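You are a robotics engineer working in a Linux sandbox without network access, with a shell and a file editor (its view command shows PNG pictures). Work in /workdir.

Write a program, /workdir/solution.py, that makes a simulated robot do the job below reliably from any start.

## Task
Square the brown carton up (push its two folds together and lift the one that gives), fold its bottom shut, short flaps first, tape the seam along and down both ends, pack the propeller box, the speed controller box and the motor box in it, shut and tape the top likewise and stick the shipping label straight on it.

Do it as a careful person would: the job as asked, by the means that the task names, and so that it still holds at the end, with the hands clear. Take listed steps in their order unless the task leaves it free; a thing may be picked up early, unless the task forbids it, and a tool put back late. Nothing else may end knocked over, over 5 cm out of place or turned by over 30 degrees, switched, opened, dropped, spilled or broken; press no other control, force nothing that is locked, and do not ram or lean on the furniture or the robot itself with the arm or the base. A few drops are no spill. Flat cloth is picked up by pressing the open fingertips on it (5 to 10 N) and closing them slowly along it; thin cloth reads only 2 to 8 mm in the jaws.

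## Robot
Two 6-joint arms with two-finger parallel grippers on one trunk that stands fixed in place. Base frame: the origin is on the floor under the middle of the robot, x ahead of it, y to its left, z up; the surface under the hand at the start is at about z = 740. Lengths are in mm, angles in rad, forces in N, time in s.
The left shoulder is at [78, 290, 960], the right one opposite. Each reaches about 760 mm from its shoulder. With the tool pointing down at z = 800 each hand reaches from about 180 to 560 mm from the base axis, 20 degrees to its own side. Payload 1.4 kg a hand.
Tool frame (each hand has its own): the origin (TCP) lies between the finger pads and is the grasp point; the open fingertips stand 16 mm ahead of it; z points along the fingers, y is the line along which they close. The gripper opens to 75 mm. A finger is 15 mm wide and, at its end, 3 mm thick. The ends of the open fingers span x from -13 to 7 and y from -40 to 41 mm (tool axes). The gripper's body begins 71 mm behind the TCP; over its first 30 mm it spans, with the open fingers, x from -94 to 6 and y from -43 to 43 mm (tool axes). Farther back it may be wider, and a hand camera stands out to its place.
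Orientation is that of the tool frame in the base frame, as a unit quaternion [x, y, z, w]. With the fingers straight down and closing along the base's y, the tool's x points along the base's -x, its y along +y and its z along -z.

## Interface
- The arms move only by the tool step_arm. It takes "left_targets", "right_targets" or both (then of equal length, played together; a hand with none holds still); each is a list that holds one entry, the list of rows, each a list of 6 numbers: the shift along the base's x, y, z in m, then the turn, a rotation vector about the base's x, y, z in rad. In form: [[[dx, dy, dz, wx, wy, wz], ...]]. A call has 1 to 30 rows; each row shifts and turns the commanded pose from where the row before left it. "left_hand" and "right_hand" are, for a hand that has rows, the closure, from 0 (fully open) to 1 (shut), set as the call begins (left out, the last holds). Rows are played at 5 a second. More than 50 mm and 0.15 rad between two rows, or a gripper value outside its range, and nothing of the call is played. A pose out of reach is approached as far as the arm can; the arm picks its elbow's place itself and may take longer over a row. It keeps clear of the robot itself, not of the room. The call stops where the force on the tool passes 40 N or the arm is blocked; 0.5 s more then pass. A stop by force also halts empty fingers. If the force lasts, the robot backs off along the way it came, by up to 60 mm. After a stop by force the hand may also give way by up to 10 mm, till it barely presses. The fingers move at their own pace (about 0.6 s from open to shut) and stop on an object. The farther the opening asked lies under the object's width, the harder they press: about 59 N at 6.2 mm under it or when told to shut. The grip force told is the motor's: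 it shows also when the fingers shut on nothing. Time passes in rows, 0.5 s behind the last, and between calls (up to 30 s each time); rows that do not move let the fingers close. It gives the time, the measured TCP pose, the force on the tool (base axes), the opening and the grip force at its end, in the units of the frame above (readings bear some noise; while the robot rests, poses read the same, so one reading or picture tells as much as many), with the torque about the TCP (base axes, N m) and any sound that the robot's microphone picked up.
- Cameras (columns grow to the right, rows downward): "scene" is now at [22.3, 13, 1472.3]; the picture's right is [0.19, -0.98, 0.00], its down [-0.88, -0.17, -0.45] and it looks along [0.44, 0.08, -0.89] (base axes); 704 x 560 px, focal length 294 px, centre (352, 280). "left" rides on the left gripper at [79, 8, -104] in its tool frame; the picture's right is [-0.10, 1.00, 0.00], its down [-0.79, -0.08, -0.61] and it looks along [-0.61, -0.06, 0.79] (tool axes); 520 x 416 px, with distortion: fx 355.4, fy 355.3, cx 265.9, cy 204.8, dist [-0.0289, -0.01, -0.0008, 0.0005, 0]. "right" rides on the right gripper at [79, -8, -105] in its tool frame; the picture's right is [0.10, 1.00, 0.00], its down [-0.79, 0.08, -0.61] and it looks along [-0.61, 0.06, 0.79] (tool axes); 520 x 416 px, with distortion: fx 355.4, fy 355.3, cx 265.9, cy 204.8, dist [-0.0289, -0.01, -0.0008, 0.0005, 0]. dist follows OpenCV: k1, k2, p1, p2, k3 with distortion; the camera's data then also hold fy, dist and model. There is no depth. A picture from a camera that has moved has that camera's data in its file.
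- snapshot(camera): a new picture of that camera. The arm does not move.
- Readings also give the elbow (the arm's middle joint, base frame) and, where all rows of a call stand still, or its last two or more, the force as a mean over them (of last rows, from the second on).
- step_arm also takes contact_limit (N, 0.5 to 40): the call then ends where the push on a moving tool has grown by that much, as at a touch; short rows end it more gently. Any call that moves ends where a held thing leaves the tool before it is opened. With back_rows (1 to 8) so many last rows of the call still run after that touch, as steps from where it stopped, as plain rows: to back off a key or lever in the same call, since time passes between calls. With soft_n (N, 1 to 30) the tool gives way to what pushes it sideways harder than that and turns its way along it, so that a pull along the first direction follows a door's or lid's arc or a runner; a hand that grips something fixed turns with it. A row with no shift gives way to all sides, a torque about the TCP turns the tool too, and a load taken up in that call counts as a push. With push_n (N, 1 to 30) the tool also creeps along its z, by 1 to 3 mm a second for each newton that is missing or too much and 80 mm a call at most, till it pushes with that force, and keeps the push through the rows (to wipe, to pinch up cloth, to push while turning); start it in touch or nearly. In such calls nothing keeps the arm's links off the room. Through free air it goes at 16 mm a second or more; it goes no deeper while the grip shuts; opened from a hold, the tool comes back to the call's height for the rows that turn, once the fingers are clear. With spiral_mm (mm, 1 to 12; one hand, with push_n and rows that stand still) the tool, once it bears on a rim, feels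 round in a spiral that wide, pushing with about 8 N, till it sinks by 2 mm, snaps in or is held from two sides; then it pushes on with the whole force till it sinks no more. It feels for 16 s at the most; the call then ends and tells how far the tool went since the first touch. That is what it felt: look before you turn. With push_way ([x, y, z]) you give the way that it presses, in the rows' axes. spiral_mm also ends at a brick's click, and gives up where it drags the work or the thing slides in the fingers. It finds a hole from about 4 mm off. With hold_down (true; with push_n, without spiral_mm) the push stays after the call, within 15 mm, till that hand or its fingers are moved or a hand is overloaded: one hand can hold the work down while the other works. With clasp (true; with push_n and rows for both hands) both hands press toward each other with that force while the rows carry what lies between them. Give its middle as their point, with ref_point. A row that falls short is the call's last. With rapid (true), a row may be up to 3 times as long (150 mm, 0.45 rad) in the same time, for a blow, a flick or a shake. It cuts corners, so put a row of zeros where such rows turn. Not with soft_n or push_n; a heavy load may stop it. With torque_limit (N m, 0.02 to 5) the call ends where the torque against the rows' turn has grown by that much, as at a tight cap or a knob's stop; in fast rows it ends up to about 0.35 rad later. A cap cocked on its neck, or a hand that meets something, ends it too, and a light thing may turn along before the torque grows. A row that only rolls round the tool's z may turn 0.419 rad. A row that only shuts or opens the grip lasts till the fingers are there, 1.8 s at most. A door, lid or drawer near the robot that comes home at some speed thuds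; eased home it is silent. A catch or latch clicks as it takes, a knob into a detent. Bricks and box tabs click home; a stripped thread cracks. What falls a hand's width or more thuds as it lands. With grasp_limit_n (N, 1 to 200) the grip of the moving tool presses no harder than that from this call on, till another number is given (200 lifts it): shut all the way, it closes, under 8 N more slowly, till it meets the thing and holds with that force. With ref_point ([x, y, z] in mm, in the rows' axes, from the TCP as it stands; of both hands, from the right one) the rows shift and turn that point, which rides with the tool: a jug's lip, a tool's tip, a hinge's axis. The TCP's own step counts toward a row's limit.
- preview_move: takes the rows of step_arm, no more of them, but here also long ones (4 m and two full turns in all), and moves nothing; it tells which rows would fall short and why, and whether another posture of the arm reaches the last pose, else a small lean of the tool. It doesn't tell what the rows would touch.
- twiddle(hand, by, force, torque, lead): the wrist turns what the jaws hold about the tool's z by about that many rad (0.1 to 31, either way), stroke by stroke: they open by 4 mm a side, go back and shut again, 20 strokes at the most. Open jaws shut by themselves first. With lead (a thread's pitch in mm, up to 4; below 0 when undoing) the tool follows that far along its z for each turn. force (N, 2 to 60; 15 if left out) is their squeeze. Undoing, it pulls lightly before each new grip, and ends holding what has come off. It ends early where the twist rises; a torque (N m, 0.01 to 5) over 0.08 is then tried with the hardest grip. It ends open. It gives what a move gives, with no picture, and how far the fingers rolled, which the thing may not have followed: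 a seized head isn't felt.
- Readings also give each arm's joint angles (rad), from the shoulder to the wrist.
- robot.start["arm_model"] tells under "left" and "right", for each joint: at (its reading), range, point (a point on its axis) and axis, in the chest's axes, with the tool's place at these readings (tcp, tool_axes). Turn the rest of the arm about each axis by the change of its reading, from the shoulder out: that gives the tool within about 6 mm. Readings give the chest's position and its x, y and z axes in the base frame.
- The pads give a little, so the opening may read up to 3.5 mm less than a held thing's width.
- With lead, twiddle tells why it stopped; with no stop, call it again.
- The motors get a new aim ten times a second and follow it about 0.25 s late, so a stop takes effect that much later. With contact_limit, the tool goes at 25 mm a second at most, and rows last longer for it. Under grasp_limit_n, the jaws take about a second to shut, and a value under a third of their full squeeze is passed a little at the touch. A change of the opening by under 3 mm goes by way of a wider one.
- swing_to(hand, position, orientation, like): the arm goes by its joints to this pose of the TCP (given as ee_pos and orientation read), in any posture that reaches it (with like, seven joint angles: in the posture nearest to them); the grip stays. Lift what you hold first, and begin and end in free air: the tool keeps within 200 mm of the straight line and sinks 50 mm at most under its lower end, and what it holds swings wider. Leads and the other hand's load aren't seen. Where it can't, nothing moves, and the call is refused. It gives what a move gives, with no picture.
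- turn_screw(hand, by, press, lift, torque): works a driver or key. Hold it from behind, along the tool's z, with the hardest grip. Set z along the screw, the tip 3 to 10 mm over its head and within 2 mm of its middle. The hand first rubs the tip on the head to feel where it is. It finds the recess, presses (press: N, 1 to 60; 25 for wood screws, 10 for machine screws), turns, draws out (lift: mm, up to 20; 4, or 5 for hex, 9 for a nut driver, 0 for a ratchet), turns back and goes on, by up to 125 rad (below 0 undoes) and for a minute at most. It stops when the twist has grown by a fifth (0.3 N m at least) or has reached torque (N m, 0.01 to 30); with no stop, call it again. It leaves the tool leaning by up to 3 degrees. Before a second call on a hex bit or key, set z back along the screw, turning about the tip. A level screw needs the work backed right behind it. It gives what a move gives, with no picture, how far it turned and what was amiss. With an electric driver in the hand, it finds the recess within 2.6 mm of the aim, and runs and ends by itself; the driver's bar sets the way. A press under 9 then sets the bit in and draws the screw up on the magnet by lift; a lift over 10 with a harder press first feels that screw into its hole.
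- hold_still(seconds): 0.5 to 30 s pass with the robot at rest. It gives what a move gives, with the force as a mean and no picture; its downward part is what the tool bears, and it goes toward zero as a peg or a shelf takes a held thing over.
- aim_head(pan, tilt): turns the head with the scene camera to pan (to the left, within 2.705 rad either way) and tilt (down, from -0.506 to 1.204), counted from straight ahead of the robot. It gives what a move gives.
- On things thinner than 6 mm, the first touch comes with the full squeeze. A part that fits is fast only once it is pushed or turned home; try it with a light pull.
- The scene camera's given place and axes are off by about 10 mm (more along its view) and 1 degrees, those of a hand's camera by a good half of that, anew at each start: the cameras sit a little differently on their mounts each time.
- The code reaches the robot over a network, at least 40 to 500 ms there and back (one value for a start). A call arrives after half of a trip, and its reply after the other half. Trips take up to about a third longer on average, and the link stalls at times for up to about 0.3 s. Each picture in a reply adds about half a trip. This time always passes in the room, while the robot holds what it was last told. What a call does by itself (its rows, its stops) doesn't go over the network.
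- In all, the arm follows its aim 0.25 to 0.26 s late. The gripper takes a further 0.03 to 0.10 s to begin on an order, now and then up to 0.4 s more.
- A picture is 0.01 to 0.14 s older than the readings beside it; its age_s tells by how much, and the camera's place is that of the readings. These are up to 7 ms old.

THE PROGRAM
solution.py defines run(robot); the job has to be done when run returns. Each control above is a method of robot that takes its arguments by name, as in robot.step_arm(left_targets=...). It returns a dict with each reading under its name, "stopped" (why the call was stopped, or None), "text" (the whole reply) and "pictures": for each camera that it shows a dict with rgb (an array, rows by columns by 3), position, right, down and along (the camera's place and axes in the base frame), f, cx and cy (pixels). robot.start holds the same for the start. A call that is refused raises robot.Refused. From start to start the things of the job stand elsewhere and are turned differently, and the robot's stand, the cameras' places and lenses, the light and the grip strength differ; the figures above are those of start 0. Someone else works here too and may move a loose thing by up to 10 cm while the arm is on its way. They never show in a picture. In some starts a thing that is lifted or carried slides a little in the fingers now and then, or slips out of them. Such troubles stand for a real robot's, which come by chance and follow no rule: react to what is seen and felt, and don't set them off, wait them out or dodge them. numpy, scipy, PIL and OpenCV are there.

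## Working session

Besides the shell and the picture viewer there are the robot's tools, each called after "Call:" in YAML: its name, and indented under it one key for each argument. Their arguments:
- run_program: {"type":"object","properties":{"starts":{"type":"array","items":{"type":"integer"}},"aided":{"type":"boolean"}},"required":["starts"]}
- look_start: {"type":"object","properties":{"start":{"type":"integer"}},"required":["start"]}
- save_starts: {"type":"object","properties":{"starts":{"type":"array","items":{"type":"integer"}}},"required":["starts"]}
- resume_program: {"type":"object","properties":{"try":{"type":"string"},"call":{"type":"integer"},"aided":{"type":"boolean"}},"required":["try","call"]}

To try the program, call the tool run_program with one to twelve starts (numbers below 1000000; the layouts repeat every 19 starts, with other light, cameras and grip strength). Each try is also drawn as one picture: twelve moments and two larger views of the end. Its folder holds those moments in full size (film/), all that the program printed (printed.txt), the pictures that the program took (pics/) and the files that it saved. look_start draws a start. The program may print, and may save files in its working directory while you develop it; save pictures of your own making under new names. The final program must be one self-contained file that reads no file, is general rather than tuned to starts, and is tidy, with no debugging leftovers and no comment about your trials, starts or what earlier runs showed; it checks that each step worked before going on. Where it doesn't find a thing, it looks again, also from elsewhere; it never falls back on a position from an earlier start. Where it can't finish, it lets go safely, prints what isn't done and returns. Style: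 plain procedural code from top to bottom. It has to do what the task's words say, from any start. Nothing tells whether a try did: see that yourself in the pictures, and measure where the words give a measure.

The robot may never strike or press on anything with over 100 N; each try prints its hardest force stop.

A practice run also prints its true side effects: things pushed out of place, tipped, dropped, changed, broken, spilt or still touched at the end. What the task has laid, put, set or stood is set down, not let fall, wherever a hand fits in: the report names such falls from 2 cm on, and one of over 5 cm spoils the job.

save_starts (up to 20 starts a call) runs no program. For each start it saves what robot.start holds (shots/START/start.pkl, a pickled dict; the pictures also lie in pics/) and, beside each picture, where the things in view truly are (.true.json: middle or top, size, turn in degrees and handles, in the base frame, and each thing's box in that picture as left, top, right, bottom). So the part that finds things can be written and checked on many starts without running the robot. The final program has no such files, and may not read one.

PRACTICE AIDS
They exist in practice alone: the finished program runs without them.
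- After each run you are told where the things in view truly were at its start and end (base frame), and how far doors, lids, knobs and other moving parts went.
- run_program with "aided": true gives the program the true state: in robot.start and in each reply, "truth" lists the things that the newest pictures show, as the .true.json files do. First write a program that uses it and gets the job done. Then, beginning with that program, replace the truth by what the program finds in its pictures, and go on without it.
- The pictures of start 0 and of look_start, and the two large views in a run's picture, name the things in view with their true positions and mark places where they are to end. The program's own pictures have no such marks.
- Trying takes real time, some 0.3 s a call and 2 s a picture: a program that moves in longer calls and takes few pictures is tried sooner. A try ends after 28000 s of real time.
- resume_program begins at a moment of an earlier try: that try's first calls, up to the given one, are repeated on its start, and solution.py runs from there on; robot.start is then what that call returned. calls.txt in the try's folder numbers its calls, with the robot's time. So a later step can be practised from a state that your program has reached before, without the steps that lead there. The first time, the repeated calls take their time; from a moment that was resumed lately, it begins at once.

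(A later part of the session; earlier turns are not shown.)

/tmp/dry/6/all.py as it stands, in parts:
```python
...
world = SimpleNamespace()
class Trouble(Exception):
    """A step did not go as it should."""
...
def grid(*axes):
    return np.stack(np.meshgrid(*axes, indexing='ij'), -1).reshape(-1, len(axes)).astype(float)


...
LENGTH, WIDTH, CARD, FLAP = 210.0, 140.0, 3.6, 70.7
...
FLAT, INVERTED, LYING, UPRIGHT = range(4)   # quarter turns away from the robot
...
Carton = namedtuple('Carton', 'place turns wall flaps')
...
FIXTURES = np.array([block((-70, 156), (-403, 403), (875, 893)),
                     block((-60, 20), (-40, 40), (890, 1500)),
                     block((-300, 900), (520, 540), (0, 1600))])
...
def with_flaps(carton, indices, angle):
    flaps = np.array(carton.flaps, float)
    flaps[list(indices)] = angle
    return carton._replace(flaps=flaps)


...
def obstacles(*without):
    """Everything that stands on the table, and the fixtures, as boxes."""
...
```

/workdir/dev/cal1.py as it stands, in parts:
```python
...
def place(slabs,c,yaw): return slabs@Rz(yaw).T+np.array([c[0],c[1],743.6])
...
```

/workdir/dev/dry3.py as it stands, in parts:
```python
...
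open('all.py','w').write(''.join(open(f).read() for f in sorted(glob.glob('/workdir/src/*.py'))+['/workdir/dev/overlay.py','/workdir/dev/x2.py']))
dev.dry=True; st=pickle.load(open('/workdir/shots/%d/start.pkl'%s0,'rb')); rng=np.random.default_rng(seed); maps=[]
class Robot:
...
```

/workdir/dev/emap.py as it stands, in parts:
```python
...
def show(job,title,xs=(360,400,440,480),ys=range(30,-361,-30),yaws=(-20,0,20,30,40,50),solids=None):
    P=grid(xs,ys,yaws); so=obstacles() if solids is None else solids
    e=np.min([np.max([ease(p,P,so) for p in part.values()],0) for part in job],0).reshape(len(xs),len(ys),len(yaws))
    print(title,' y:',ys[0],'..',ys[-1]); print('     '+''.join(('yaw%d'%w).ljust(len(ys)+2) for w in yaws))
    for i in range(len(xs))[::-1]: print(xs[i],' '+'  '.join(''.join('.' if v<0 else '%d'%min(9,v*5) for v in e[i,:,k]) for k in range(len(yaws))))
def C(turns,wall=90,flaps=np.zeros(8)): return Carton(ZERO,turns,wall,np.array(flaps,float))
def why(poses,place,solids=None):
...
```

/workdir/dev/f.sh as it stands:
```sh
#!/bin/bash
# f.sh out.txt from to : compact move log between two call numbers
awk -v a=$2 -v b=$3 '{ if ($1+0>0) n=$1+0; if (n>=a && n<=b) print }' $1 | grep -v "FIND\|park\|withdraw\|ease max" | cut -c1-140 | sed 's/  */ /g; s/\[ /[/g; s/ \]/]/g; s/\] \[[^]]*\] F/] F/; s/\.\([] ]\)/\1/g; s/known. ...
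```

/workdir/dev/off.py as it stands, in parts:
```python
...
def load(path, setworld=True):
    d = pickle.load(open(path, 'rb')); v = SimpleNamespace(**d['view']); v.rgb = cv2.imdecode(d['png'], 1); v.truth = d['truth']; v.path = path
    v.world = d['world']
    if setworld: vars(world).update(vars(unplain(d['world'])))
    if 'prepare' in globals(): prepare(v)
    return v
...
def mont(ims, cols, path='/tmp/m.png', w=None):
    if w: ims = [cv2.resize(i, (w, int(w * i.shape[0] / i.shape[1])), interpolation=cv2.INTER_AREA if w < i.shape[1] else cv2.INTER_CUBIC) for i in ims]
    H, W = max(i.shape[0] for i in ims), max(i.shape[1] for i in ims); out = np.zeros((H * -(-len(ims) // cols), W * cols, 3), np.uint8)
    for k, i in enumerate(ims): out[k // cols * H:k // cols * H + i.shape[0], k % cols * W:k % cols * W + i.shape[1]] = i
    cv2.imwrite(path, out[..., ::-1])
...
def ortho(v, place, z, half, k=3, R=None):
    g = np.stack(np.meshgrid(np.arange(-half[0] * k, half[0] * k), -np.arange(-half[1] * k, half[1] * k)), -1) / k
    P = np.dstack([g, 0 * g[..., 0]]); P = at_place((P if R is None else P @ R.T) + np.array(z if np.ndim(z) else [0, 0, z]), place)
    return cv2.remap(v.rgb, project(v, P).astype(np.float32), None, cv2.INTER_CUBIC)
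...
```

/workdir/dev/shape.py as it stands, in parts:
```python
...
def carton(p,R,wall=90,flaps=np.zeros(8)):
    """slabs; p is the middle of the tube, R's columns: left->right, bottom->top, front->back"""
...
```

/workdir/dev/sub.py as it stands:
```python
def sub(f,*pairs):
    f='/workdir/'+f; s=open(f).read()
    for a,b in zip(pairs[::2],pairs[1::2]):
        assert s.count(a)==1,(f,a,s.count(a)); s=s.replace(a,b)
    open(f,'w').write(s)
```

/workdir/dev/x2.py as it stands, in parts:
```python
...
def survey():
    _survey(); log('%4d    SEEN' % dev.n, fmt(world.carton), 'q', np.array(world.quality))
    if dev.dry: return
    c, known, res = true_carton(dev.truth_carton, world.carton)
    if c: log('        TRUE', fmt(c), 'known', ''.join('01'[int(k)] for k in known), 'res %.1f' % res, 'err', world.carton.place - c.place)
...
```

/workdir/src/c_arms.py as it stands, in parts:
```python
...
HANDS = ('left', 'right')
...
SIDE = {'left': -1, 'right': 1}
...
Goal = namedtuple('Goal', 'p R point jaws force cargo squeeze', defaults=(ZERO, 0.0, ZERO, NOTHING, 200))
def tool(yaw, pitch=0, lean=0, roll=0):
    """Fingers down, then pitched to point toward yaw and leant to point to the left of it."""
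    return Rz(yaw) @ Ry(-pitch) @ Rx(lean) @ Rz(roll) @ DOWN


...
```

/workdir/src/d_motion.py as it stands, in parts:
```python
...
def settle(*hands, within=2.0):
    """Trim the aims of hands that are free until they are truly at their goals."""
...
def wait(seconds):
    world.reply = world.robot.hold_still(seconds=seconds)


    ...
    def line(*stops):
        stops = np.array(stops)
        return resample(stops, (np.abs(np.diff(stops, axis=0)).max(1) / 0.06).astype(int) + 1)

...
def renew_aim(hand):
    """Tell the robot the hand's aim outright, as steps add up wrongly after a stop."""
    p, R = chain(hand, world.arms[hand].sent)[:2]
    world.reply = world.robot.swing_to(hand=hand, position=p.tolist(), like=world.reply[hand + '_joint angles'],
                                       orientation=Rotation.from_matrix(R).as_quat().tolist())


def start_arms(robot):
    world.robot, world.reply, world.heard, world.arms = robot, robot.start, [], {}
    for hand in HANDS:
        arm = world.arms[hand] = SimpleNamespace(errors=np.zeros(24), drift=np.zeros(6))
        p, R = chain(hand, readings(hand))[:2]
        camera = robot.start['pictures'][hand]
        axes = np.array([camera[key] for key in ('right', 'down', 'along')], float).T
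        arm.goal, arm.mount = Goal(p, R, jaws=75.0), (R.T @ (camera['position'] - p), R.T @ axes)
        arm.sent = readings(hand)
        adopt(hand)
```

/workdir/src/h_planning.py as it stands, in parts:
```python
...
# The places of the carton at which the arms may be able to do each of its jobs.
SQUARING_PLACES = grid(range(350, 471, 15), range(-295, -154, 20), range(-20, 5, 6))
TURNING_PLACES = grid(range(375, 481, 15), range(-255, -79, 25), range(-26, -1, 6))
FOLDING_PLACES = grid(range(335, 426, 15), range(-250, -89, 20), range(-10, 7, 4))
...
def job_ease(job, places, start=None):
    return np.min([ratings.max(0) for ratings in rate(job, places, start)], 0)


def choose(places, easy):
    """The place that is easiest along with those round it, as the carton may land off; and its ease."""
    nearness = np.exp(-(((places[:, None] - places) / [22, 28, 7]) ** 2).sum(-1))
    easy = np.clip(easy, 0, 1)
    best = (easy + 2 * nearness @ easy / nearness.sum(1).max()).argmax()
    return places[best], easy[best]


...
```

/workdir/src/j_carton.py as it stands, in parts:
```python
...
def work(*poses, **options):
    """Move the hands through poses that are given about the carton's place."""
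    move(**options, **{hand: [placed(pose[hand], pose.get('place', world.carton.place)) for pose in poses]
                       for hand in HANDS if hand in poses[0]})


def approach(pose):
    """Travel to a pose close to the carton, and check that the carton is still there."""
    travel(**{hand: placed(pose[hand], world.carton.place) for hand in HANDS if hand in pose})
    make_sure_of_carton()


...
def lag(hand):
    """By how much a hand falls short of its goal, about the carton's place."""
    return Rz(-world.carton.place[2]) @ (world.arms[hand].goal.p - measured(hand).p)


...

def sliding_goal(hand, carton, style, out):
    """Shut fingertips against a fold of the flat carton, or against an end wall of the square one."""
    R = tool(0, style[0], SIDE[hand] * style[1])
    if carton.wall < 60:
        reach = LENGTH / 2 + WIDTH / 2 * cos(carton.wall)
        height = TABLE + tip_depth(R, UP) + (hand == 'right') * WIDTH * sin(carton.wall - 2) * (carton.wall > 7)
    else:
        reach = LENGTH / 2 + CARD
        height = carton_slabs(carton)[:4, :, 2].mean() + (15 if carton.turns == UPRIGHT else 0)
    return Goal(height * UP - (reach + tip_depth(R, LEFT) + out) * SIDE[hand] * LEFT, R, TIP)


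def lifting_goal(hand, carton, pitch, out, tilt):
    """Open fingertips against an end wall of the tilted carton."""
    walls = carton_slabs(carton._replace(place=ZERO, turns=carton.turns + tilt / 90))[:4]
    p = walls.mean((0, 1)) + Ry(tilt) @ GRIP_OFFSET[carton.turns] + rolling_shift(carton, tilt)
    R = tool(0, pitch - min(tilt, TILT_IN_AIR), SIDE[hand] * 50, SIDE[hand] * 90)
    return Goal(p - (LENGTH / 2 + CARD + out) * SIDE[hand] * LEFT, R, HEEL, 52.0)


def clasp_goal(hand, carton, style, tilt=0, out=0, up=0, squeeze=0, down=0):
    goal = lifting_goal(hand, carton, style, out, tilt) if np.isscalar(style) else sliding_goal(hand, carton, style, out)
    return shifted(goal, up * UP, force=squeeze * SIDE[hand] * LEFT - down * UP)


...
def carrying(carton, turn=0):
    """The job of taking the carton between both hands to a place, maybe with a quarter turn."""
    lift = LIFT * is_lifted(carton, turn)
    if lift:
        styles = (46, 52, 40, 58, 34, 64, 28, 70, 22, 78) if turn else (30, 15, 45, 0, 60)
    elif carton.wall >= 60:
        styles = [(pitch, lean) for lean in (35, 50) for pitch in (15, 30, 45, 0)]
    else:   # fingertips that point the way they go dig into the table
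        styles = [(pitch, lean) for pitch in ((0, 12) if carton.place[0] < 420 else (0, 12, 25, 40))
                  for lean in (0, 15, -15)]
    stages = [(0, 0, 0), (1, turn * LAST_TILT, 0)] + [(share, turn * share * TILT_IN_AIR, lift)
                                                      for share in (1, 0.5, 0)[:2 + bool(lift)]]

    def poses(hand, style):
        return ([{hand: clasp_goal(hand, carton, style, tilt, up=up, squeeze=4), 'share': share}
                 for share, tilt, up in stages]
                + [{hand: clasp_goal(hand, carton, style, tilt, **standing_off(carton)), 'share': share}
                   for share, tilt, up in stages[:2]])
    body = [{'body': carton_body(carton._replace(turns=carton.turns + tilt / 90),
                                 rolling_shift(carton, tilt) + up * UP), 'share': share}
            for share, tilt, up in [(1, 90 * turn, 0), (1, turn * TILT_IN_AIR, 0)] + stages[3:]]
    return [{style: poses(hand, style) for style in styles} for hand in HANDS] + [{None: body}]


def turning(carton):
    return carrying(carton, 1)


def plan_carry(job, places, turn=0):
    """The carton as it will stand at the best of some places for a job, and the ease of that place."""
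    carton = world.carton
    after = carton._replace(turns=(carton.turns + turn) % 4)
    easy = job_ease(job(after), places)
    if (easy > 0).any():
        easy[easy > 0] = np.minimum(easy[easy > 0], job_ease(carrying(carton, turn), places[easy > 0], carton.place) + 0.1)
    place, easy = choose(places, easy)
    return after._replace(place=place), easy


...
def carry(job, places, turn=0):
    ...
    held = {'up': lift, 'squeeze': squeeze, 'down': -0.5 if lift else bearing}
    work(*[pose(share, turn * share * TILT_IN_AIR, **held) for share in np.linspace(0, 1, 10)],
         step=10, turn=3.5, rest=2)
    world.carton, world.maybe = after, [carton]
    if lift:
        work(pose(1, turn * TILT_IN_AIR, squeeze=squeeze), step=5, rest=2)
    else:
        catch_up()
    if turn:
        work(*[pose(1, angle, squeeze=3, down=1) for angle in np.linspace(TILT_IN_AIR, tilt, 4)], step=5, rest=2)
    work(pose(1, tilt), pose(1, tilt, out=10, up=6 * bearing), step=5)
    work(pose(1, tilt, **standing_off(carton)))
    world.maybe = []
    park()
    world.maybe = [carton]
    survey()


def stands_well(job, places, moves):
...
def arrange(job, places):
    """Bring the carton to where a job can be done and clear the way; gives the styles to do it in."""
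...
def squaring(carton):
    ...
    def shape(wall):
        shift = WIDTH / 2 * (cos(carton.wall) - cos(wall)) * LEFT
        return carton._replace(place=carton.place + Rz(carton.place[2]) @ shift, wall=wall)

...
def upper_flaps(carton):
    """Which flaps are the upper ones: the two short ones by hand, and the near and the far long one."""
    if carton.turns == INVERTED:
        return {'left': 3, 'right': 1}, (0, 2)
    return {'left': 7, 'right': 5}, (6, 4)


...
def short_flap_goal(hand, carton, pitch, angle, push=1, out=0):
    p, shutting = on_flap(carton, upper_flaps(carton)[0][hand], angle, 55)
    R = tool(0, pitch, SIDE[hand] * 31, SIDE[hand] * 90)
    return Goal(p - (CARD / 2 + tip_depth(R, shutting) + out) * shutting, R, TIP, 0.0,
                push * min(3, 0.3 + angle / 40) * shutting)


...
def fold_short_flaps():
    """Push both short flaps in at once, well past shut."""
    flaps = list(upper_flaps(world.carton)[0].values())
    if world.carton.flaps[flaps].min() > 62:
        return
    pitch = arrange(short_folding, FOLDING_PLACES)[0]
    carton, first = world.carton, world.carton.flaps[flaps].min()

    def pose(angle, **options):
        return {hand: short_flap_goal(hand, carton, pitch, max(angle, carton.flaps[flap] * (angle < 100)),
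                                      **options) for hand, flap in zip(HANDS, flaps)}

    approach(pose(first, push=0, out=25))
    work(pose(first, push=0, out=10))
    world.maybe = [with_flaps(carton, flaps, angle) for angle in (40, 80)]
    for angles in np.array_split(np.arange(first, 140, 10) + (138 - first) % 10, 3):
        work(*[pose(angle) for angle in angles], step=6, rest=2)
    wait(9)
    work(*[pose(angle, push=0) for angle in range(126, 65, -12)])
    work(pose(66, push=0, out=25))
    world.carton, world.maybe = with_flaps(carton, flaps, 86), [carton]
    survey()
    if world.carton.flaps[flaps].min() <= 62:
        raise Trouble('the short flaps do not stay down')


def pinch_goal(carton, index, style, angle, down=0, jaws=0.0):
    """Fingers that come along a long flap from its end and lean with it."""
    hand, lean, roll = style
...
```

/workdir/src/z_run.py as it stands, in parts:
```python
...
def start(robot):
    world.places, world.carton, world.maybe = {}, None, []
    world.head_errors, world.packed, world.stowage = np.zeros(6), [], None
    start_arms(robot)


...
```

View /tmp/dry/7/map.png

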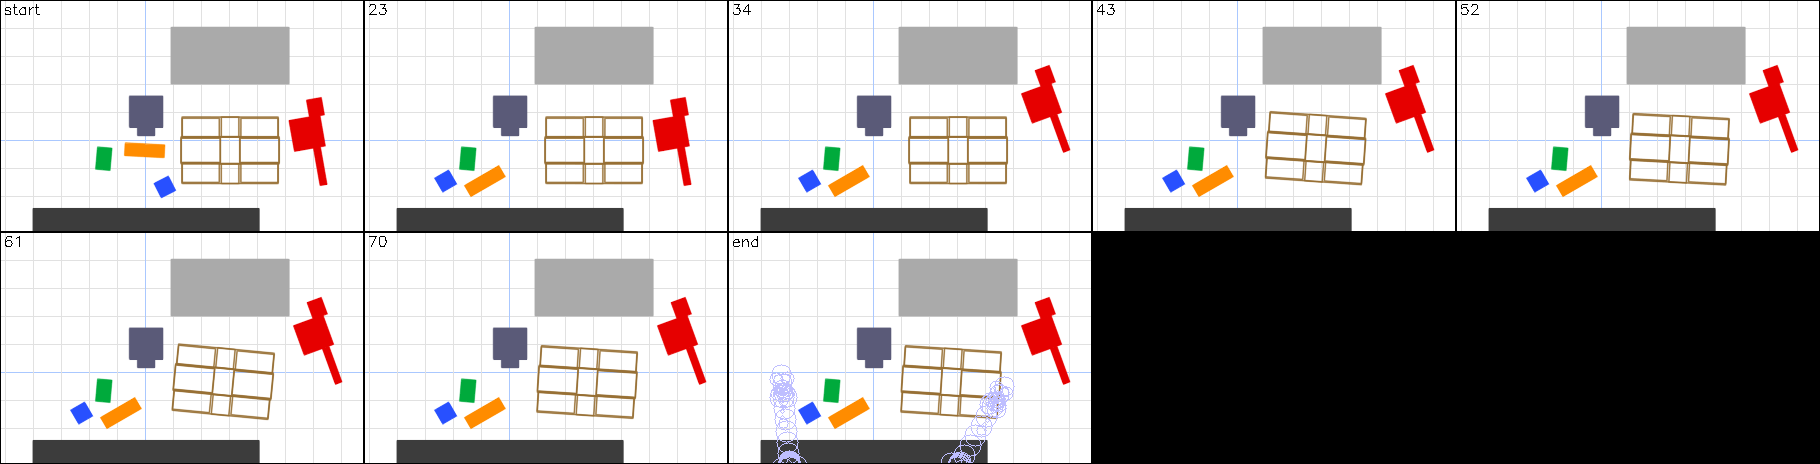

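```bash
cd /workdir; cat > /tmp/t1.py <<'EOF'
exec(open('/workdir/dev/off.py').read()); exec(open('/workdir/dev/emap.py').read())
L=pickle.load(open('/workdir/dev/layouts.pkl','rb'))
pl,cp=L[7]; world.places={k:pl[k] for k in ('label feeder','leaflet')}
job=squaring(C(0,2))
for k,part in enumerate(job):
    show([part],'part %d'%k,xs=(330,350,370,390,410,430,450,470),ys=range(-160,-341,-20),yaws=(-32,-26,-20,-14,-8,-2,4))
why(job[0][15],(365,-300,0)); why(job[0][42],(365,-300,0)); why(job[1][-12],(365,-300,0))
EOF
python3 /tmp/t1.py
```

```text
part 0  y: -160 .. -340
     yaw-32      yaw-26      yaw-20      yaw-14      yaw-8       yaw-2       yaw4        
470  ..........  ..........  ..........  ..........  ..........  ..........  ..........
450  ..........  ..........  ..........  ..........  ..........  ..........  1.........
430  ..........  ..........  ..........  ..........  ..........  0.........  20........
410  ..........  ..........  ..........  ..........  0.........  20........  643.....03
390  ..........  ..........  ..........  ..........  2.........  642......0  6663222246
370  ..........  ..........  ..........  1.........  531.......  6641000025  6654444446
350  ..........  ..........  ..........  30........  662.....12  6655555555  6643333346
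330  ..........  ..........  1.........  640......1  6663333356  6555555555  6533333344
part 1  y: -160 .. -340
     yaw-32      yaw-26      yaw-20      yaw-14      yaw-8       yaw-2       yaw4        
470  6666666666  6666666666  6666666666  6666666666  6666666664  66666663..  666662....
450  6666666666  6666666666  6666666666  6666666666  6666666666  666666663.  6666663...
430  6666666666  6666666666  6666666666  6666666666  6666666666  6666666660  66666661..
410  3334666666  6666666666  6666666666  6666666666  6666666666  6666666664  66666665..
390  0001466666  4446666666  6666666666  6666666666  6666666666  6666666666  666666662.
370  0000356666  0014566666  4566666666  6666666666  6666666666  6666666666  6666666640
350  0000346666  0013466666  1245666666  6666666666  6666666666  6666666666  6666666661
330  0000246666  0013466666  0134666666  2456666666  6666666666  6666666666  6666666663
part 2  y: -160 .. -340
     yaw-32      yaw-26      yaw-20      yaw-14      yaw-8       yaw-2       yaw4        
470  ..........  ..........  ..........  ..........  ..........  .......022  .......011
450  ..........  ..........  ..........  ..........  ......0022  .......036  .......015
430  ..........  ..........  .......011  ......0024  ......0057  .......036  .......016
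410  ......0000  .......022  .....00035  ......0257  ......0057  .......036  .......016
390  ......0045  .......047  .....00347  ......0269  ......0057  ......0036  .......016
370  ......0157  .....01247  .....00579  ......0269  ......0057  ......0047  .......016
350  ....001169  .....01678  .....00589  .....00269  ......0268  ......0047  .......016
330  ....003555  .....04666  .....00577  .....02479  ......0269  ......0047  2111000358
part 3  y: -160 .. -340
     yaw-32      yaw-26      yaw-20      yaw-14      yaw-8       yaw-2       yaw4        
470  ......0144  00...02536  0000014333  1111112222  1111122222  1111132222  1111343222
450  .....12146  0000002555  1100012222  1111122222  1111132222  1111332222  3333455222
430  .....12546  0000023333  1111112222  1111122222  1111232222  3333344222  6666666555
410  0000012444  0000022222  1111222222  1111232222  3333332222  6666665333  6666666666
390  0000022222  1111122222  1111222222  3333332222  6555655222  6666666666  6666666666
370  0001122222  1111222222  3333422222  6555633222  6666666333  6666666666  6666666666
350  1112222222  3333222222  6556422222  6666664222  6666666666  6666666666  6666666666
330  3333222222  5555322222  6666533222  6666666444  6666666666  6666666666  6666666666
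part 4  y: -160 .. -340
     yaw-32      yaw-26      yaw-20      yaw-14      yaw-8       yaw-2       yaw4        
470  6666666666  6666666666  6666666666  6666666641  66666631..  666631....  6630......
450  6666666666  6666666666  6666666665  6666666520  66666520..  666520....  6630......
430  6666666666  6666666666  6666666664  666666641.  6666641...  66641.....  652.......
410  6666666666  6666666666  6666666652  66666652..  6666630...  66640.....  641.......
390  6666666666  6666666665  6666666620  66666630..  666651....  6662......  640.......
370  6666666666  6666666662  666666630.  6666651...  666630....  6651......  630.......
350  6666666665  6666666630  66666641..  666663....  66651.....  6640......  62........
330  6666666652  666666630.  6666662...  666651....  66640.....  663.......  62........
part 5  y: -160 .. -340
     yaw-32      yaw-26      yaw-20      yaw-14      yaw-8       yaw-2       yaw4        
470  ..........  ..........  ..........  ..........  ....0.....  ....122222  ....033333
450  ..........  ..........  ..........  ..........  ....322222  ....167777  .....48888
430  ..........  ..........  ....011111  ...0444444  ....377777  ....169999  .....49999
410  ....000000  ..00122222  ...2455555  ...0599999  ....389999  ....169999  .....49999
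390  ..00255555  ..03577777  ...2799999  ...0599999  ....389999  ....279999  .....49999
370  ..04699999  ..04899999  ...2799999  ...0599999  ...0389999  ....279999  .....49999
350  ..35999999  ..05999999  ...2799999  ...2699999  ...0599999  ....279999  .....49999
330  ..38999999  ..05999999  ..34899999  ...4999999  ...0599999  ....279999  0001269999
0 l m0.89 J6 0.89 aimJ6 0.88 gap -5(#12) aimfix 82 self 238
1 l m0.89 J6 0.89 aimJ6 0.89 gap -5(#12) aimfix 87 self 238
2 l m0.89 J6 0.89 aimJ6 0.90 gap -5(#12) aimfix 89 self 238
3 l m0.91 J6 0.91 aimJ6 0.91 gap -16(#13) aimfix 82 self 238
4 l m0.95 J6 0.95 aimJ6 0.95 gap 2(#13) aimfix 68 self 230
0 l m0.46 J6 0.46 aimJ6 0.45 gap 16(#12) aimfix 50 self 230
1 l m0.46 J6 0.46 aimJ6 0.46 gap 16(#12) aimfix 62 self 229
2 l m0.46 J6 0.46 aimJ6 0.47 gap 16(#12) aimfix 62 self 229
3 l m0.47 J6 0.47 aimJ6 0.47 gap 23(#9) aimfix 62 self 227
4 l m0.46 J6 0.46 aimJ6 0.46 gap 29(#21) aimfix 29 self 208
0 r m0.23 J4 0.23 aimJ4 0.10 gap 90(#38) aimfix 88 self 141
1 r m0.20 J4 0.20 aimJ4 0.16 gap 122(#21) aimfix 116 self 116
2 r m0.56 J4 0.56 aimJ4 0.55 gap 100(#21) aimfix 97 self 99
3 r m0.14 J4 0.14 aimJ4 0.14 gap 94(#38) aimfix 94 self 158
4 r m0.75 J5 0.75 aimJ5 0.82 gap 87(#21) aimfix 83 self 109
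```

```bash
cd /workdir; cat > /tmp/ed2.py <<'EOF'
exec(open('dev/sub.py').read())
sub('src/j_carton.py',
'''def sliding_goal(hand, carton, style, out):
    """Shut fingertips against a fold of the flat carton, or against an end wall of the square one."""
    R = tool(0, style[0], SIDE[hand] * style[1])
''','''def sliding_goal(hand, carton, pitch, lean, out):
    """Shut fingertips against a fold of the flat carton, or against an end wall of the square one."""
    R = tool(0, pitch, SIDE[hand] * lean)
''',
"def lifting_goal(hand, carton, pitch, out, tilt):","def lifting_goal(hand, carton, pitch, lean, out, tilt):",
"SIDE[hand] * 50, SIDE[hand] * 90)\n    return Goal(p - (LENGTH","SIDE[hand] * lean, SIDE[hand] * 90)\n    return Goal(p - (LENGTH",
"""    goal = lifting_goal(hand, carton, style, out, tilt) if np.isscalar(style) else sliding_goal(hand, carton, style, out)
""","""    lifted, pitch, lean = style
    goal = lifting_goal(hand, carton, pitch, lean, out, tilt) if lifted else sliding_goal(hand, carton, pitch, lean, out)
""",
"""    if lift:
        styles = (46, 52, 40, 58, 34, 64, 28, 70, 22, 78) if turn else (30, 15, 45, 0, 60)
    elif carton.wall >= 60:
        styles = [(pitch, lean) for lean in (35, 50) for pitch in (15, 30, 45, 0)]
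    else:   # fingertips that point the way they go dig into the table
        styles = [(pitch, lean) for pitch in ((0, 12) if carton.place[0] < 420 else (0, 12, 25, 40))
                  for lean in (0, 15, -15)]
""","""    if turn:
        pitches, leans = (46, 52, 40, 58, 34, 64, 28, 70, 22, 78), [50]
    elif carton.wall < 60:   # fingertips that point the way they go dig into the table
        pitches, leans = (0, 12) if carton.place[0] < 420 else (0, 12, 25, 40), (0, 15, -15)
    elif lift:
        pitches, leans = (30, 15, 45, 0, 60), (50, 34) if carton.turns == FLAT else [50]
    else:
        pitches, leans = (15, 30, 45, 0), (35, 50)
    styles = [(lift, pitch, lean) for lean in leans for pitch in pitches]
""",
"""    after = carton._replace(turns=(carton.turns + turn) % 4)
    easy = job_ease(job(after), places)
""","""    after = carton._replace(turns=(carton.turns + turn) % 4)
    easy = job_ease(job(after), places) * (places[:, 0] > min(world.front, 280) + 75)
""")
sub('src/h_planning.py',"grid(range(350, 471, 15), range(-295, -154, 20), range(-20, 5, 6))","grid(range(335, 471, 15), range(-335, -154, 20), range(-20, 5, 6))")
EOF
python3 /tmp/ed2.py; cat > /tmp/t1.py <<'EOF'
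exec(open('/workdir/dev/off.py').read()); exec(open('/workdir/dev/emap.py').read())
L=pickle.load(open('/workdir/dev/layouts.pkl','rb'))
import time
for s in range(19):
    pl,cp=L[s]; world.places=dict(pl); world.carton=Carton(cp,FLAT,2.0,np.zeros(8)); front=obstacles('leaflet')[len(FIXTURES):].reshape(-1,3)[:,0].min()
    world.places={k:pl[k] for k in ('label feeder','leaflet')}; t=time.time()
    e=job_ease(squaring(C(0,2)),SQUARING_PLACES); p,v=choose(SQUARING_PLACES,e)
    e2=job_ease(turning(C(0)),TURNING_PLACES); p2,v2=choose(TURNING_PLACES,e2)
    e3=job_ease(turning(C(2,90,[90]*4+[0]*4)),TURNING_PLACES); p3,v3=choose(TURNING_PLACES,e3)
    sys.stdout.write('%2d front %.0f feeder %s start %s %.2f | sq %s %.2f n%d | t0 %s %.2f n%d | t2 %s %.2f n%d  %.1fs\n'%(s,front,pl['label feeder'].round(),cp.round(),job_ease(squaring(C(0,2)),cp[None])[0],p,v,(e>.4).sum(),p2,v2,(e2>.4).sum(),p3,v3,(e3>.4).sum(),time.time()-t))
EOF
python3 /tmp/t1.py
```

```text
 0 front 182 feeder [501. 150.   0.] start [ 365. -150.   -0.] 0.08 | sq [ 380. -275.  -14.] 1.00 n222 | t0 [ 435. -205.  -20.] 1.00 n169 | t2 [ 450. -205.  -20.] 1.00 n64  8.5s
 1 front 296 feeder [583. 205.  -3.] start [ 492. -210.   -3.] 1.25 | sq [ 395. -215.   -8.] 1.00 n415 | t0 [ 420. -130.  -14.] 1.00 n211 | t2 [ 420. -155.  -20.] 1.00 n179  8.5s
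 2 front 259 feeder [551. 100.   0.] start [ 440. -221.   -0.] 0.24 | sq [ 365. -255.   -8.] 1.00 n210 | t0 [ 405. -105.   -8.] 1.00 n177 | t2 [ 390. -105.   -8.] 1.00 n60  8.1s
 3 front 270 feeder [620.  76.   7.] start [ 390. -251.    0.] 1.25 | sq [ 365. -235.   -8.] 1.00 n281 | t0 [ 420. -130.  -14.] 1.00 n176 | t2 [ 405. -105.  -14.] 1.00 n158  8.9s
 4 front 165 feeder [509.  48.  16.] start [ 346. -271.   26.] -2.38 | sq [ 335. -275.   -8.] 1.00 n19 | t0 [ 390. -130.  -14.] 1.00 n50 | t2 [ 390. -130.  -14.] 0.89 n11  7.8s
 5 front 256 feeder [586.  96.   6.] start [ 444. -202.  -30.] -1.55 | sq [ 365. -235.   -8.] 1.00 n265 | t0 [ 405. -105.  -14.] 1.00 n196 | t2 [ 405. -105.   -8.] 1.00 n106  8.2s
 6 front 166 feeder [413.  86.  22.] start [ 367. -180.   40.] -2.98 | sq [ 365. -315.  -14.] 1.00 n31 | t0 [ 405. -230.  -26.] 1.00 n36 | t2 [ 450. -230.  -20.] 0.98 n30  7.3s
 7 front 196 feeder [501.   0.   0.] start [ 365. -300.   -0.] -0.20 | sq [ 335. -295.   -8.] 0.33 n0 | t0 [ 375. -180.  -20.] 0.75 n6 | t2 [ 390. -180.  -14.] 0.43 n2  7.2s
 8 front 203 feeder [572. 156. -22.] start [ 389. -132.   28.] -0.33 | sq [ 380. -215.   -8.] 1.00 n366 | t0 [ 405. -105.   -8.] 1.00 n208 | t2 [ 450. -205.  -20.] 1.00 n124  8.3s
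 9 front 151 feeder [528.  56.  25.] start [ 332. -268.  -25.] -0.01 | sq [ 350. -275.   -8.] 1.00 n50 | t0 [ 390. -130.  -14.] 1.00 n78 | t2 [ 390. -130.   -8.] 1.00 n28  8.4s
10 front 198 feeder [498.  16.  13.] start [ 338. -285.   -7.] 0.30 | sq [ 335. -295.   -8.] 0.65 n1 | t0 [ 375. -155.  -14.] 0.80 n10 | t2 [ 375. -155.  -14.] 0.73 n3  7.7s
11 front 354 feeder [530. 139.   9.] start [ 487. -194.    4.] -0.73 | sq [ 410. -295.  -14.] 1.00 n263 | t0 [ 390. -105.   -8.] 1.00 n187 | t2 [ 450. -230.  -20.] 1.00 n63  8.1s
12 front 232 feeder [467. 165. -17.] start [ 397. -257.   18.] -0.85 | sq [ 425. -295.  -14.] 1.00 n263 | t0 [ 450. -205.  -20.] 1.00 n192 | t2 [ 450. -205.  -20.] 1.00 n94  7.8s
13 front 206 feeder [501.  50.   0.] start [ 365. -250.   -0.] 0.08 | sq [ 335. -275.   -8.] 1.00 n22 | t0 [ 390. -130.   -8.] 1.00 n55 | t2 [ 375. -130.   -8.] 0.95 n5  7.8s
14 front 291 feeder [620.  46.   5.] start [ 453. -342.   16.] -13.29 | sq [ 365. -275.  -14.] 1.00 n259 | t0 [ 405. -130.  -14.] 1.00 n179 | t2 [ 420. -105.  -14.] 1.00 n157  8.8s
15 front 284 feeder [601.  50.   0.] start [ 465. -250.   -0.] 0.08 | sq [ 365. -275.  -14.] 1.00 n218 | t0 [ 405. -130.  -14.] 1.00 n163 | t2 [ 405. -105.  -14.] 1.00 n120  8.3s
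16 front 295 feeder [504.  32.  -2.] start [ 463. -281.  -19.] -1.39 | sq [ 335. -275.   -8.] 0.77 n6 | t0 [ 390. -155.  -14.] 0.87 n35 | t2 [ 375. -130.  -14.] 0.56 n6  7.3s
17 front 306 feeder [601. 150.   0.] start [ 434. -107.   -3.] -0.57 | sq [ 380. -215.   -8.] 1.00 n381 | t0 [ 405. -105.  -14.] 1.00 n207 | t2 [ 405. -105.   -8.] 1.00 n147  8.7s
18 front 242 feeder [511.  68.  16.] start [ 450. -270.   -9.] -0.46 | sq [ 350. -275.   -8.] 1.00 n53 | t0 [ 390. -130.  -14.] 0.95 n85 | t2 [ 375. -130.   -8.] 0.92 n21  8.2s
```

```bash
cd /workdir; cat > /tmp/t2.py <<'EOF'
exec(open('/workdir/dev/off.py').read())
ims=[]
for s in range(19):
    st=pickle.load(open('/workdir/shots/%d/start.pkl'%s,'rb')); p=st['pictures']['scene']
    v=SimpleNamespace(rgb=p['rgb'],p=np.array(p['position'],float),R=np.array([p[k] for k in ('right','down','along')],float).T,f=np.array([p['f']]*2),centre=np.array([p['cx'],p['cy']]),dist=np.zeros(4))
    im=ortho(v,np.array([450,-150,-90.]),740,(650,350),k=.28)
    for x in (200,250,300): y=int((800-x)*.28); cv2.line(im,(0,y),(30,y),(255,0,0)); cv2.line(im,(im.shape[1]-30,y),(im.shape[1],y),(255,0,0)); cv2.line(im,(170,y),(190,y),(255,0,0))
    cv2.putText(im,str(s),(5,15),0,.5,(255,255,0)); ims.append(im)
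mont(ims,5)
EOF
python3 /tmp/t2.py
```

```text
(no output)
```

View /tmp/m.png

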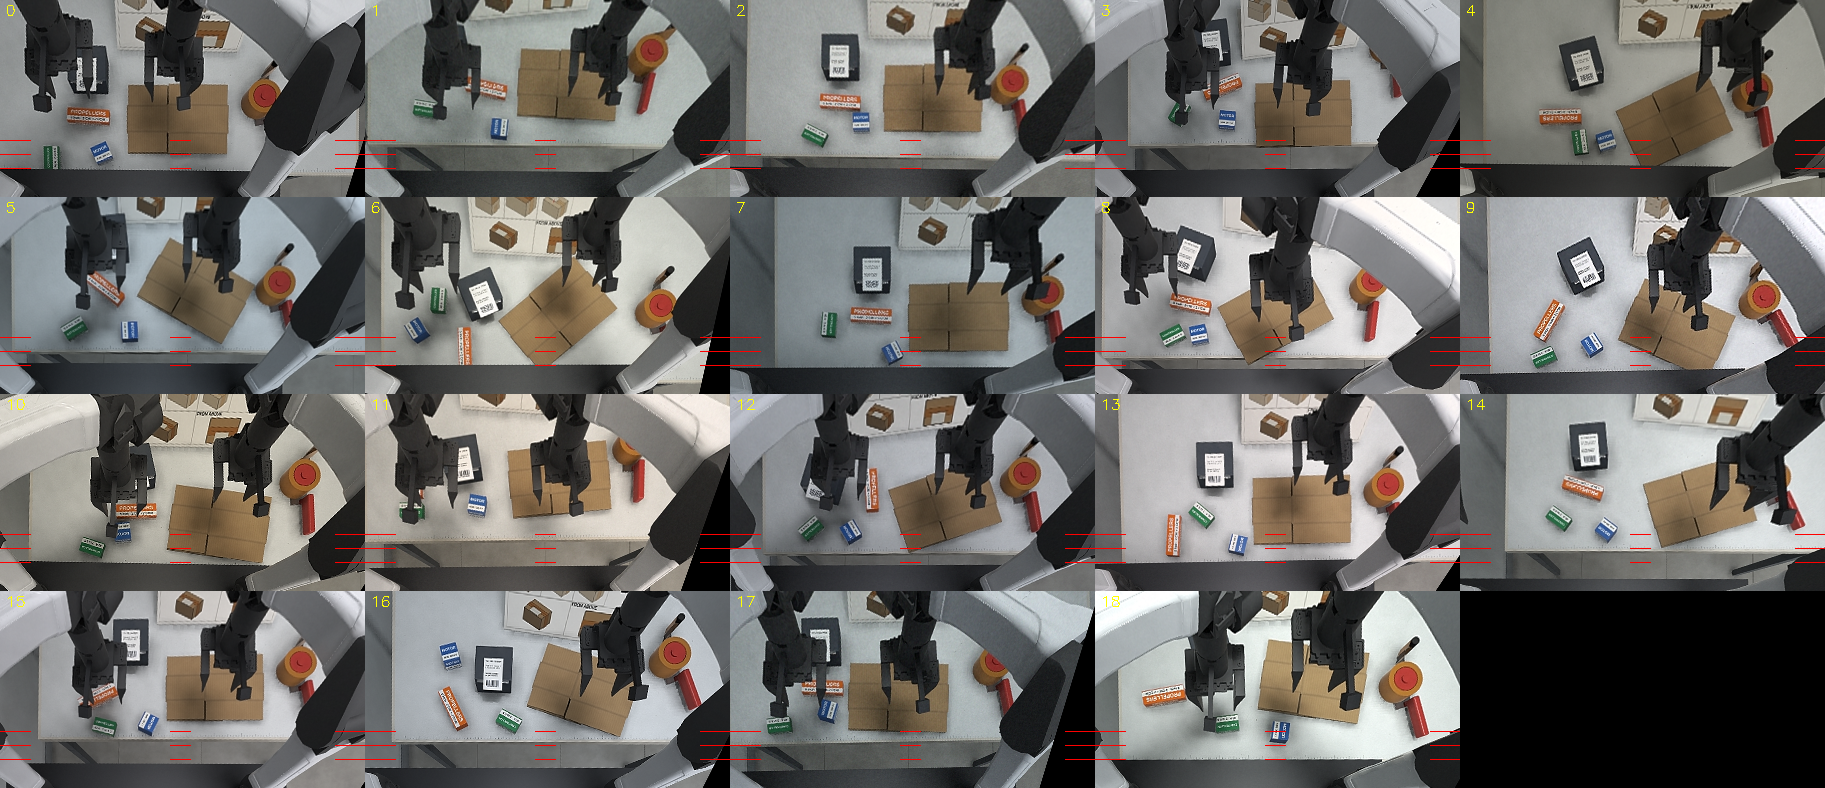

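```bash
cd /workdir; cat > /tmp/ed3.py <<'EOF'
exec(open('dev/sub.py').read())
sub('src/j_carton.py',
"(places[:, 0] > min(world.front, 280) + 75)","(places[:, 0] > min(world.front, 285) + 45 + 35 * (after.turns % 2))",
"upper_flaps(carton)[0][hand], angle, 55)","upper_flaps(carton)[0][hand], angle, 59)",
"push * min(3, 0.3 + angle / 40) * shutting)","push * np.interp(angle, (0, 18, 110, 138), (0.5, 5, 5, 3)) * shutting)",
'''    flaps = list(upper_flaps(world.carton)[0].values())
    if world.carton.flaps[flaps].min() > 62:
        return
    pitch = arrange(short_folding, FOLDING_PLACES)[0]
    carton, first = world.carton, world.carton.flaps[flaps].min()

    def pose(angle, **options):
        return {hand: short_flap_goal(hand, carton, pitch, max(angle, carton.flaps[flap] * (angle < 100)),
                                      **options) for hand, flap in zip(HANDS, flaps)}

    approach(pose(first, push=0, out=25))
    work(pose(first, push=0, out=10))
    world.maybe = [with_flaps(carton, flaps, angle) for angle in (40, 80)]
    for angles in np.array_split(np.arange(first, 140, 10) + (138 - first) % 10, 3):
        work(*[pose(angle) for angle in angles], step=6, rest=2)
    wait(9)
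    work(*[pose(angle, push=0) for angle in range(126, 65, -12)])
    work(pose(66, push=0, out=25))
    world.carton, world.maybe = with_flaps(carton, flaps, 86), [carton]
    survey()
    if world.carton.flaps[flaps].min() <= 62:
        raise Trouble('the short flaps do not stay down')
''','''    pitch = arrange(short_folding, FOLDING_PLACES)[0]
    carton, flaps = world.carton, list(upper_flaps(world.carton)[0].values())

    def pose(angle, **options):
        return {hand: short_flap_goal(hand, carton, pitch, angle, **options) for hand in HANDS}

    approach(pose(0, push=0, out=25))
    work(pose(0, push=0, out=10), rest=2)
    settle(*HANDS, within=3)
    world.maybe = [with_flaps(carton, flaps, angle) for angle in (0, 40, 80)]
    for angles in np.array_split(np.arange(-2, 139, 10), 3):
        work(*[pose(angle) for angle in angles], step=6, rest=2)
    wait(9)
    behind = max(norm(lag(hand)) for hand in HANDS)
    work(*[pose(angle, push=0) for angle in range(126, 65, -12)])
    work(pose(66, push=0, out=25))
    if behind > 20:
        raise Trouble('a short flap has not given way')
    world.carton, world.maybe = with_flaps(carton, flaps, 86), [carton]
    survey()
    if world.carton.flaps[flaps].min() <= 62:
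        raise Trouble('the short flaps do not stay down')
''')
EOF
python3 /tmp/ed3.py; dev/f.sh runs/048_start8/out.txt 245 285 | cut -c1-140; echo; dev/f.sh runs/048_start1/out.txt 200 330 | grep -n -A70 'hold ' | head -75 | cut -c1-140
```

```text
245  work l [382 -120 952] e [-4.8 5.9 -12.2] F [0.1 0.5 -6.5] w68
246  work l [382 -120 945] e [-5.5 7.9 -13.9] F [0 0.5 -7.7] w56
247  work l [382 -120 937] e [-5.3 7.9 -12.1] F [0.4 -0 -9.3] w45
248  work l [382 -120 928] e [-5 7.8 -15.3] F [-0.2 0.7 -8.9] w38
249  work l [382 -120 914] e [-5.4 5.8 -3.1] F [1.3 -1.2 -12.6] w34
250  work r [514 -270 859] e [-3 2 2.7] F [0.2 -0.2 0] w22
251  settle r [514 -270 859] e [1.4 0.8 1.3] F [-0.7 -0.3 -0.5] w22
252  settle r [514 -270 859] e [2.3 -0.7 -0.7] F [-0.3 -0.1 -0.1] w22
253  settle r [514 -270 859] e [1.7 -0.5 -1.1] F [-0.3 -0.1 -0.1] w22
254  settle r [514 -270 859] e [-1.5 0.6 -1.3] F [0.3 -0 0.3] w22
255  work r [503 -257 859] e [-1 -3 -7.3] F [1.3 0.8 1.1] w22
256  work l [382 -120 914] e [-5.1 5.5 -2.6] F [3 -3.1 -12.7] w34
256  work r [502 -256 859] e [1.2 -5 -10] F [-2.7 4.7 1.7] w22
 HEARD rip
257  work r [502 -256 903] e [3.3 -4.4 -11.1] F [-3.8 4.5 0.8] w22
258  work l [382 -120 914] e [-6.2 5 -2.6] F [1.6 -1.2 -12.8] w34
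258  work r [502 -256 903] e [0.2 -2.3 -4.2] F [0.2 1.4 0.5] w22
259  work r [488 -241 921] e [11.3 -13.2 -5.8] F [-0.1 1.4 0.5] w22
260  settle r [488 -241 921] e [8.6 -6.3 4] F [-0.7 0.3 -0.1] w22
 HEARD rip
261  settle r [488 -241 921] e [8.3 -5.6 3.4] F [-0.7 0.2 -0.2] w22
262  settle r [488 -241 921] e [8.1 -5.2 3.6] F [-0.7 0.2 -0.3] w22
263  settle r [488 -241 921] e [8.3 -4.9 4] F [-0.7 0.2 -0.4] w22
 HEARD rip
264  work r [488 -241 919] e [3.5 -21.6 -38.6] F [-1.9 0.7 0.9] w22
265  work r [451 -199 919] e [27.3 -61.2 -30.2] F [-4.1 5.1 0.3] w22
266  work l [382 -120 914] e [-3.6 2.2 0.1] F [1.4 -1.1 -1.1] w33
267  work l [369 -105 961] e [0.5 -0.6 -1.3] F [-0.2 0.3 0.5] w33
268  run_tape l [429 -85 949] e [-0.8 -0.1 -2.1] F [0.1 0.2 0.5] w0
269  work l [429 -85 910] e [2.3 -6.9 11.1] F [0.2 0.2 -1.6] w0
270  work l [429 -85 909] e [5.4 -9.6 8.8] F [-0.6 1.2 -12.2] w0
 HEARD snap
272  work r [367 -103 919] e [-13.5 -93.5 -15.3] F [1 6.7 -3.6] w22
 HEARD rip
273  work r [345 -78 899] e [7 -4.8 21.7] F [0.3 0.1 -4.3] w22
274  settle r [345 -78 899] e [8 -5 21.6] F [-0.2 -0 -4.4] w22
275  settle r [345 -78 899] e [9 -6 20.7] F [-1.2 -0.1 -4.2] w22
276  settle r [345 -78 899] e [9 -5.7 20.1] F [-0.5 -0.3 -4.7] w22
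277  settle r [345 -78 899] e [9.6 -6.4 20] F [-0.8 -0.4 -4.8] w22
 HEARD rip
278  work l [429 -85 909] e [-0.4 -8.9 8.5] F [-1.4 2.3 -13] w0
278  work r [348 -81 899] e [6.8 -63.4 18.9] F [1.7 -0.2 -2.3] w22
 HEARD snap
279  work r [348 -81 859] e [4.8 -106.6 44.6] F [1.2 2.4 -5.4] w22
280  work l [429 -85 909] e [1.7 -7.5 7.8] F [0 -0.2 -13.2] w0
280  work r [345 -78 859] e [20.8 -99.3 33.7] F [-0.2 6.9 -7.2] w23
281  work r [326 -56 959] e [-14.2 1.9 -28.8] F [-0.2 -0.6 5.1] w22
282  work l [431 -70 961] e [-3 -4.7 -1.6] F [0.4 0.9 0.2] w0
 282 >> put tape gun right [373.7 -692.3 9.4]
284  put r [339 -715 831] e [-1.2 -1.5 3.8] F [-0.1 0.2 0.2] w22
285  let_go r [339 -715 779] e [-1 -1.7 3.7] F [-0.2 0.3 0.2] w22
```

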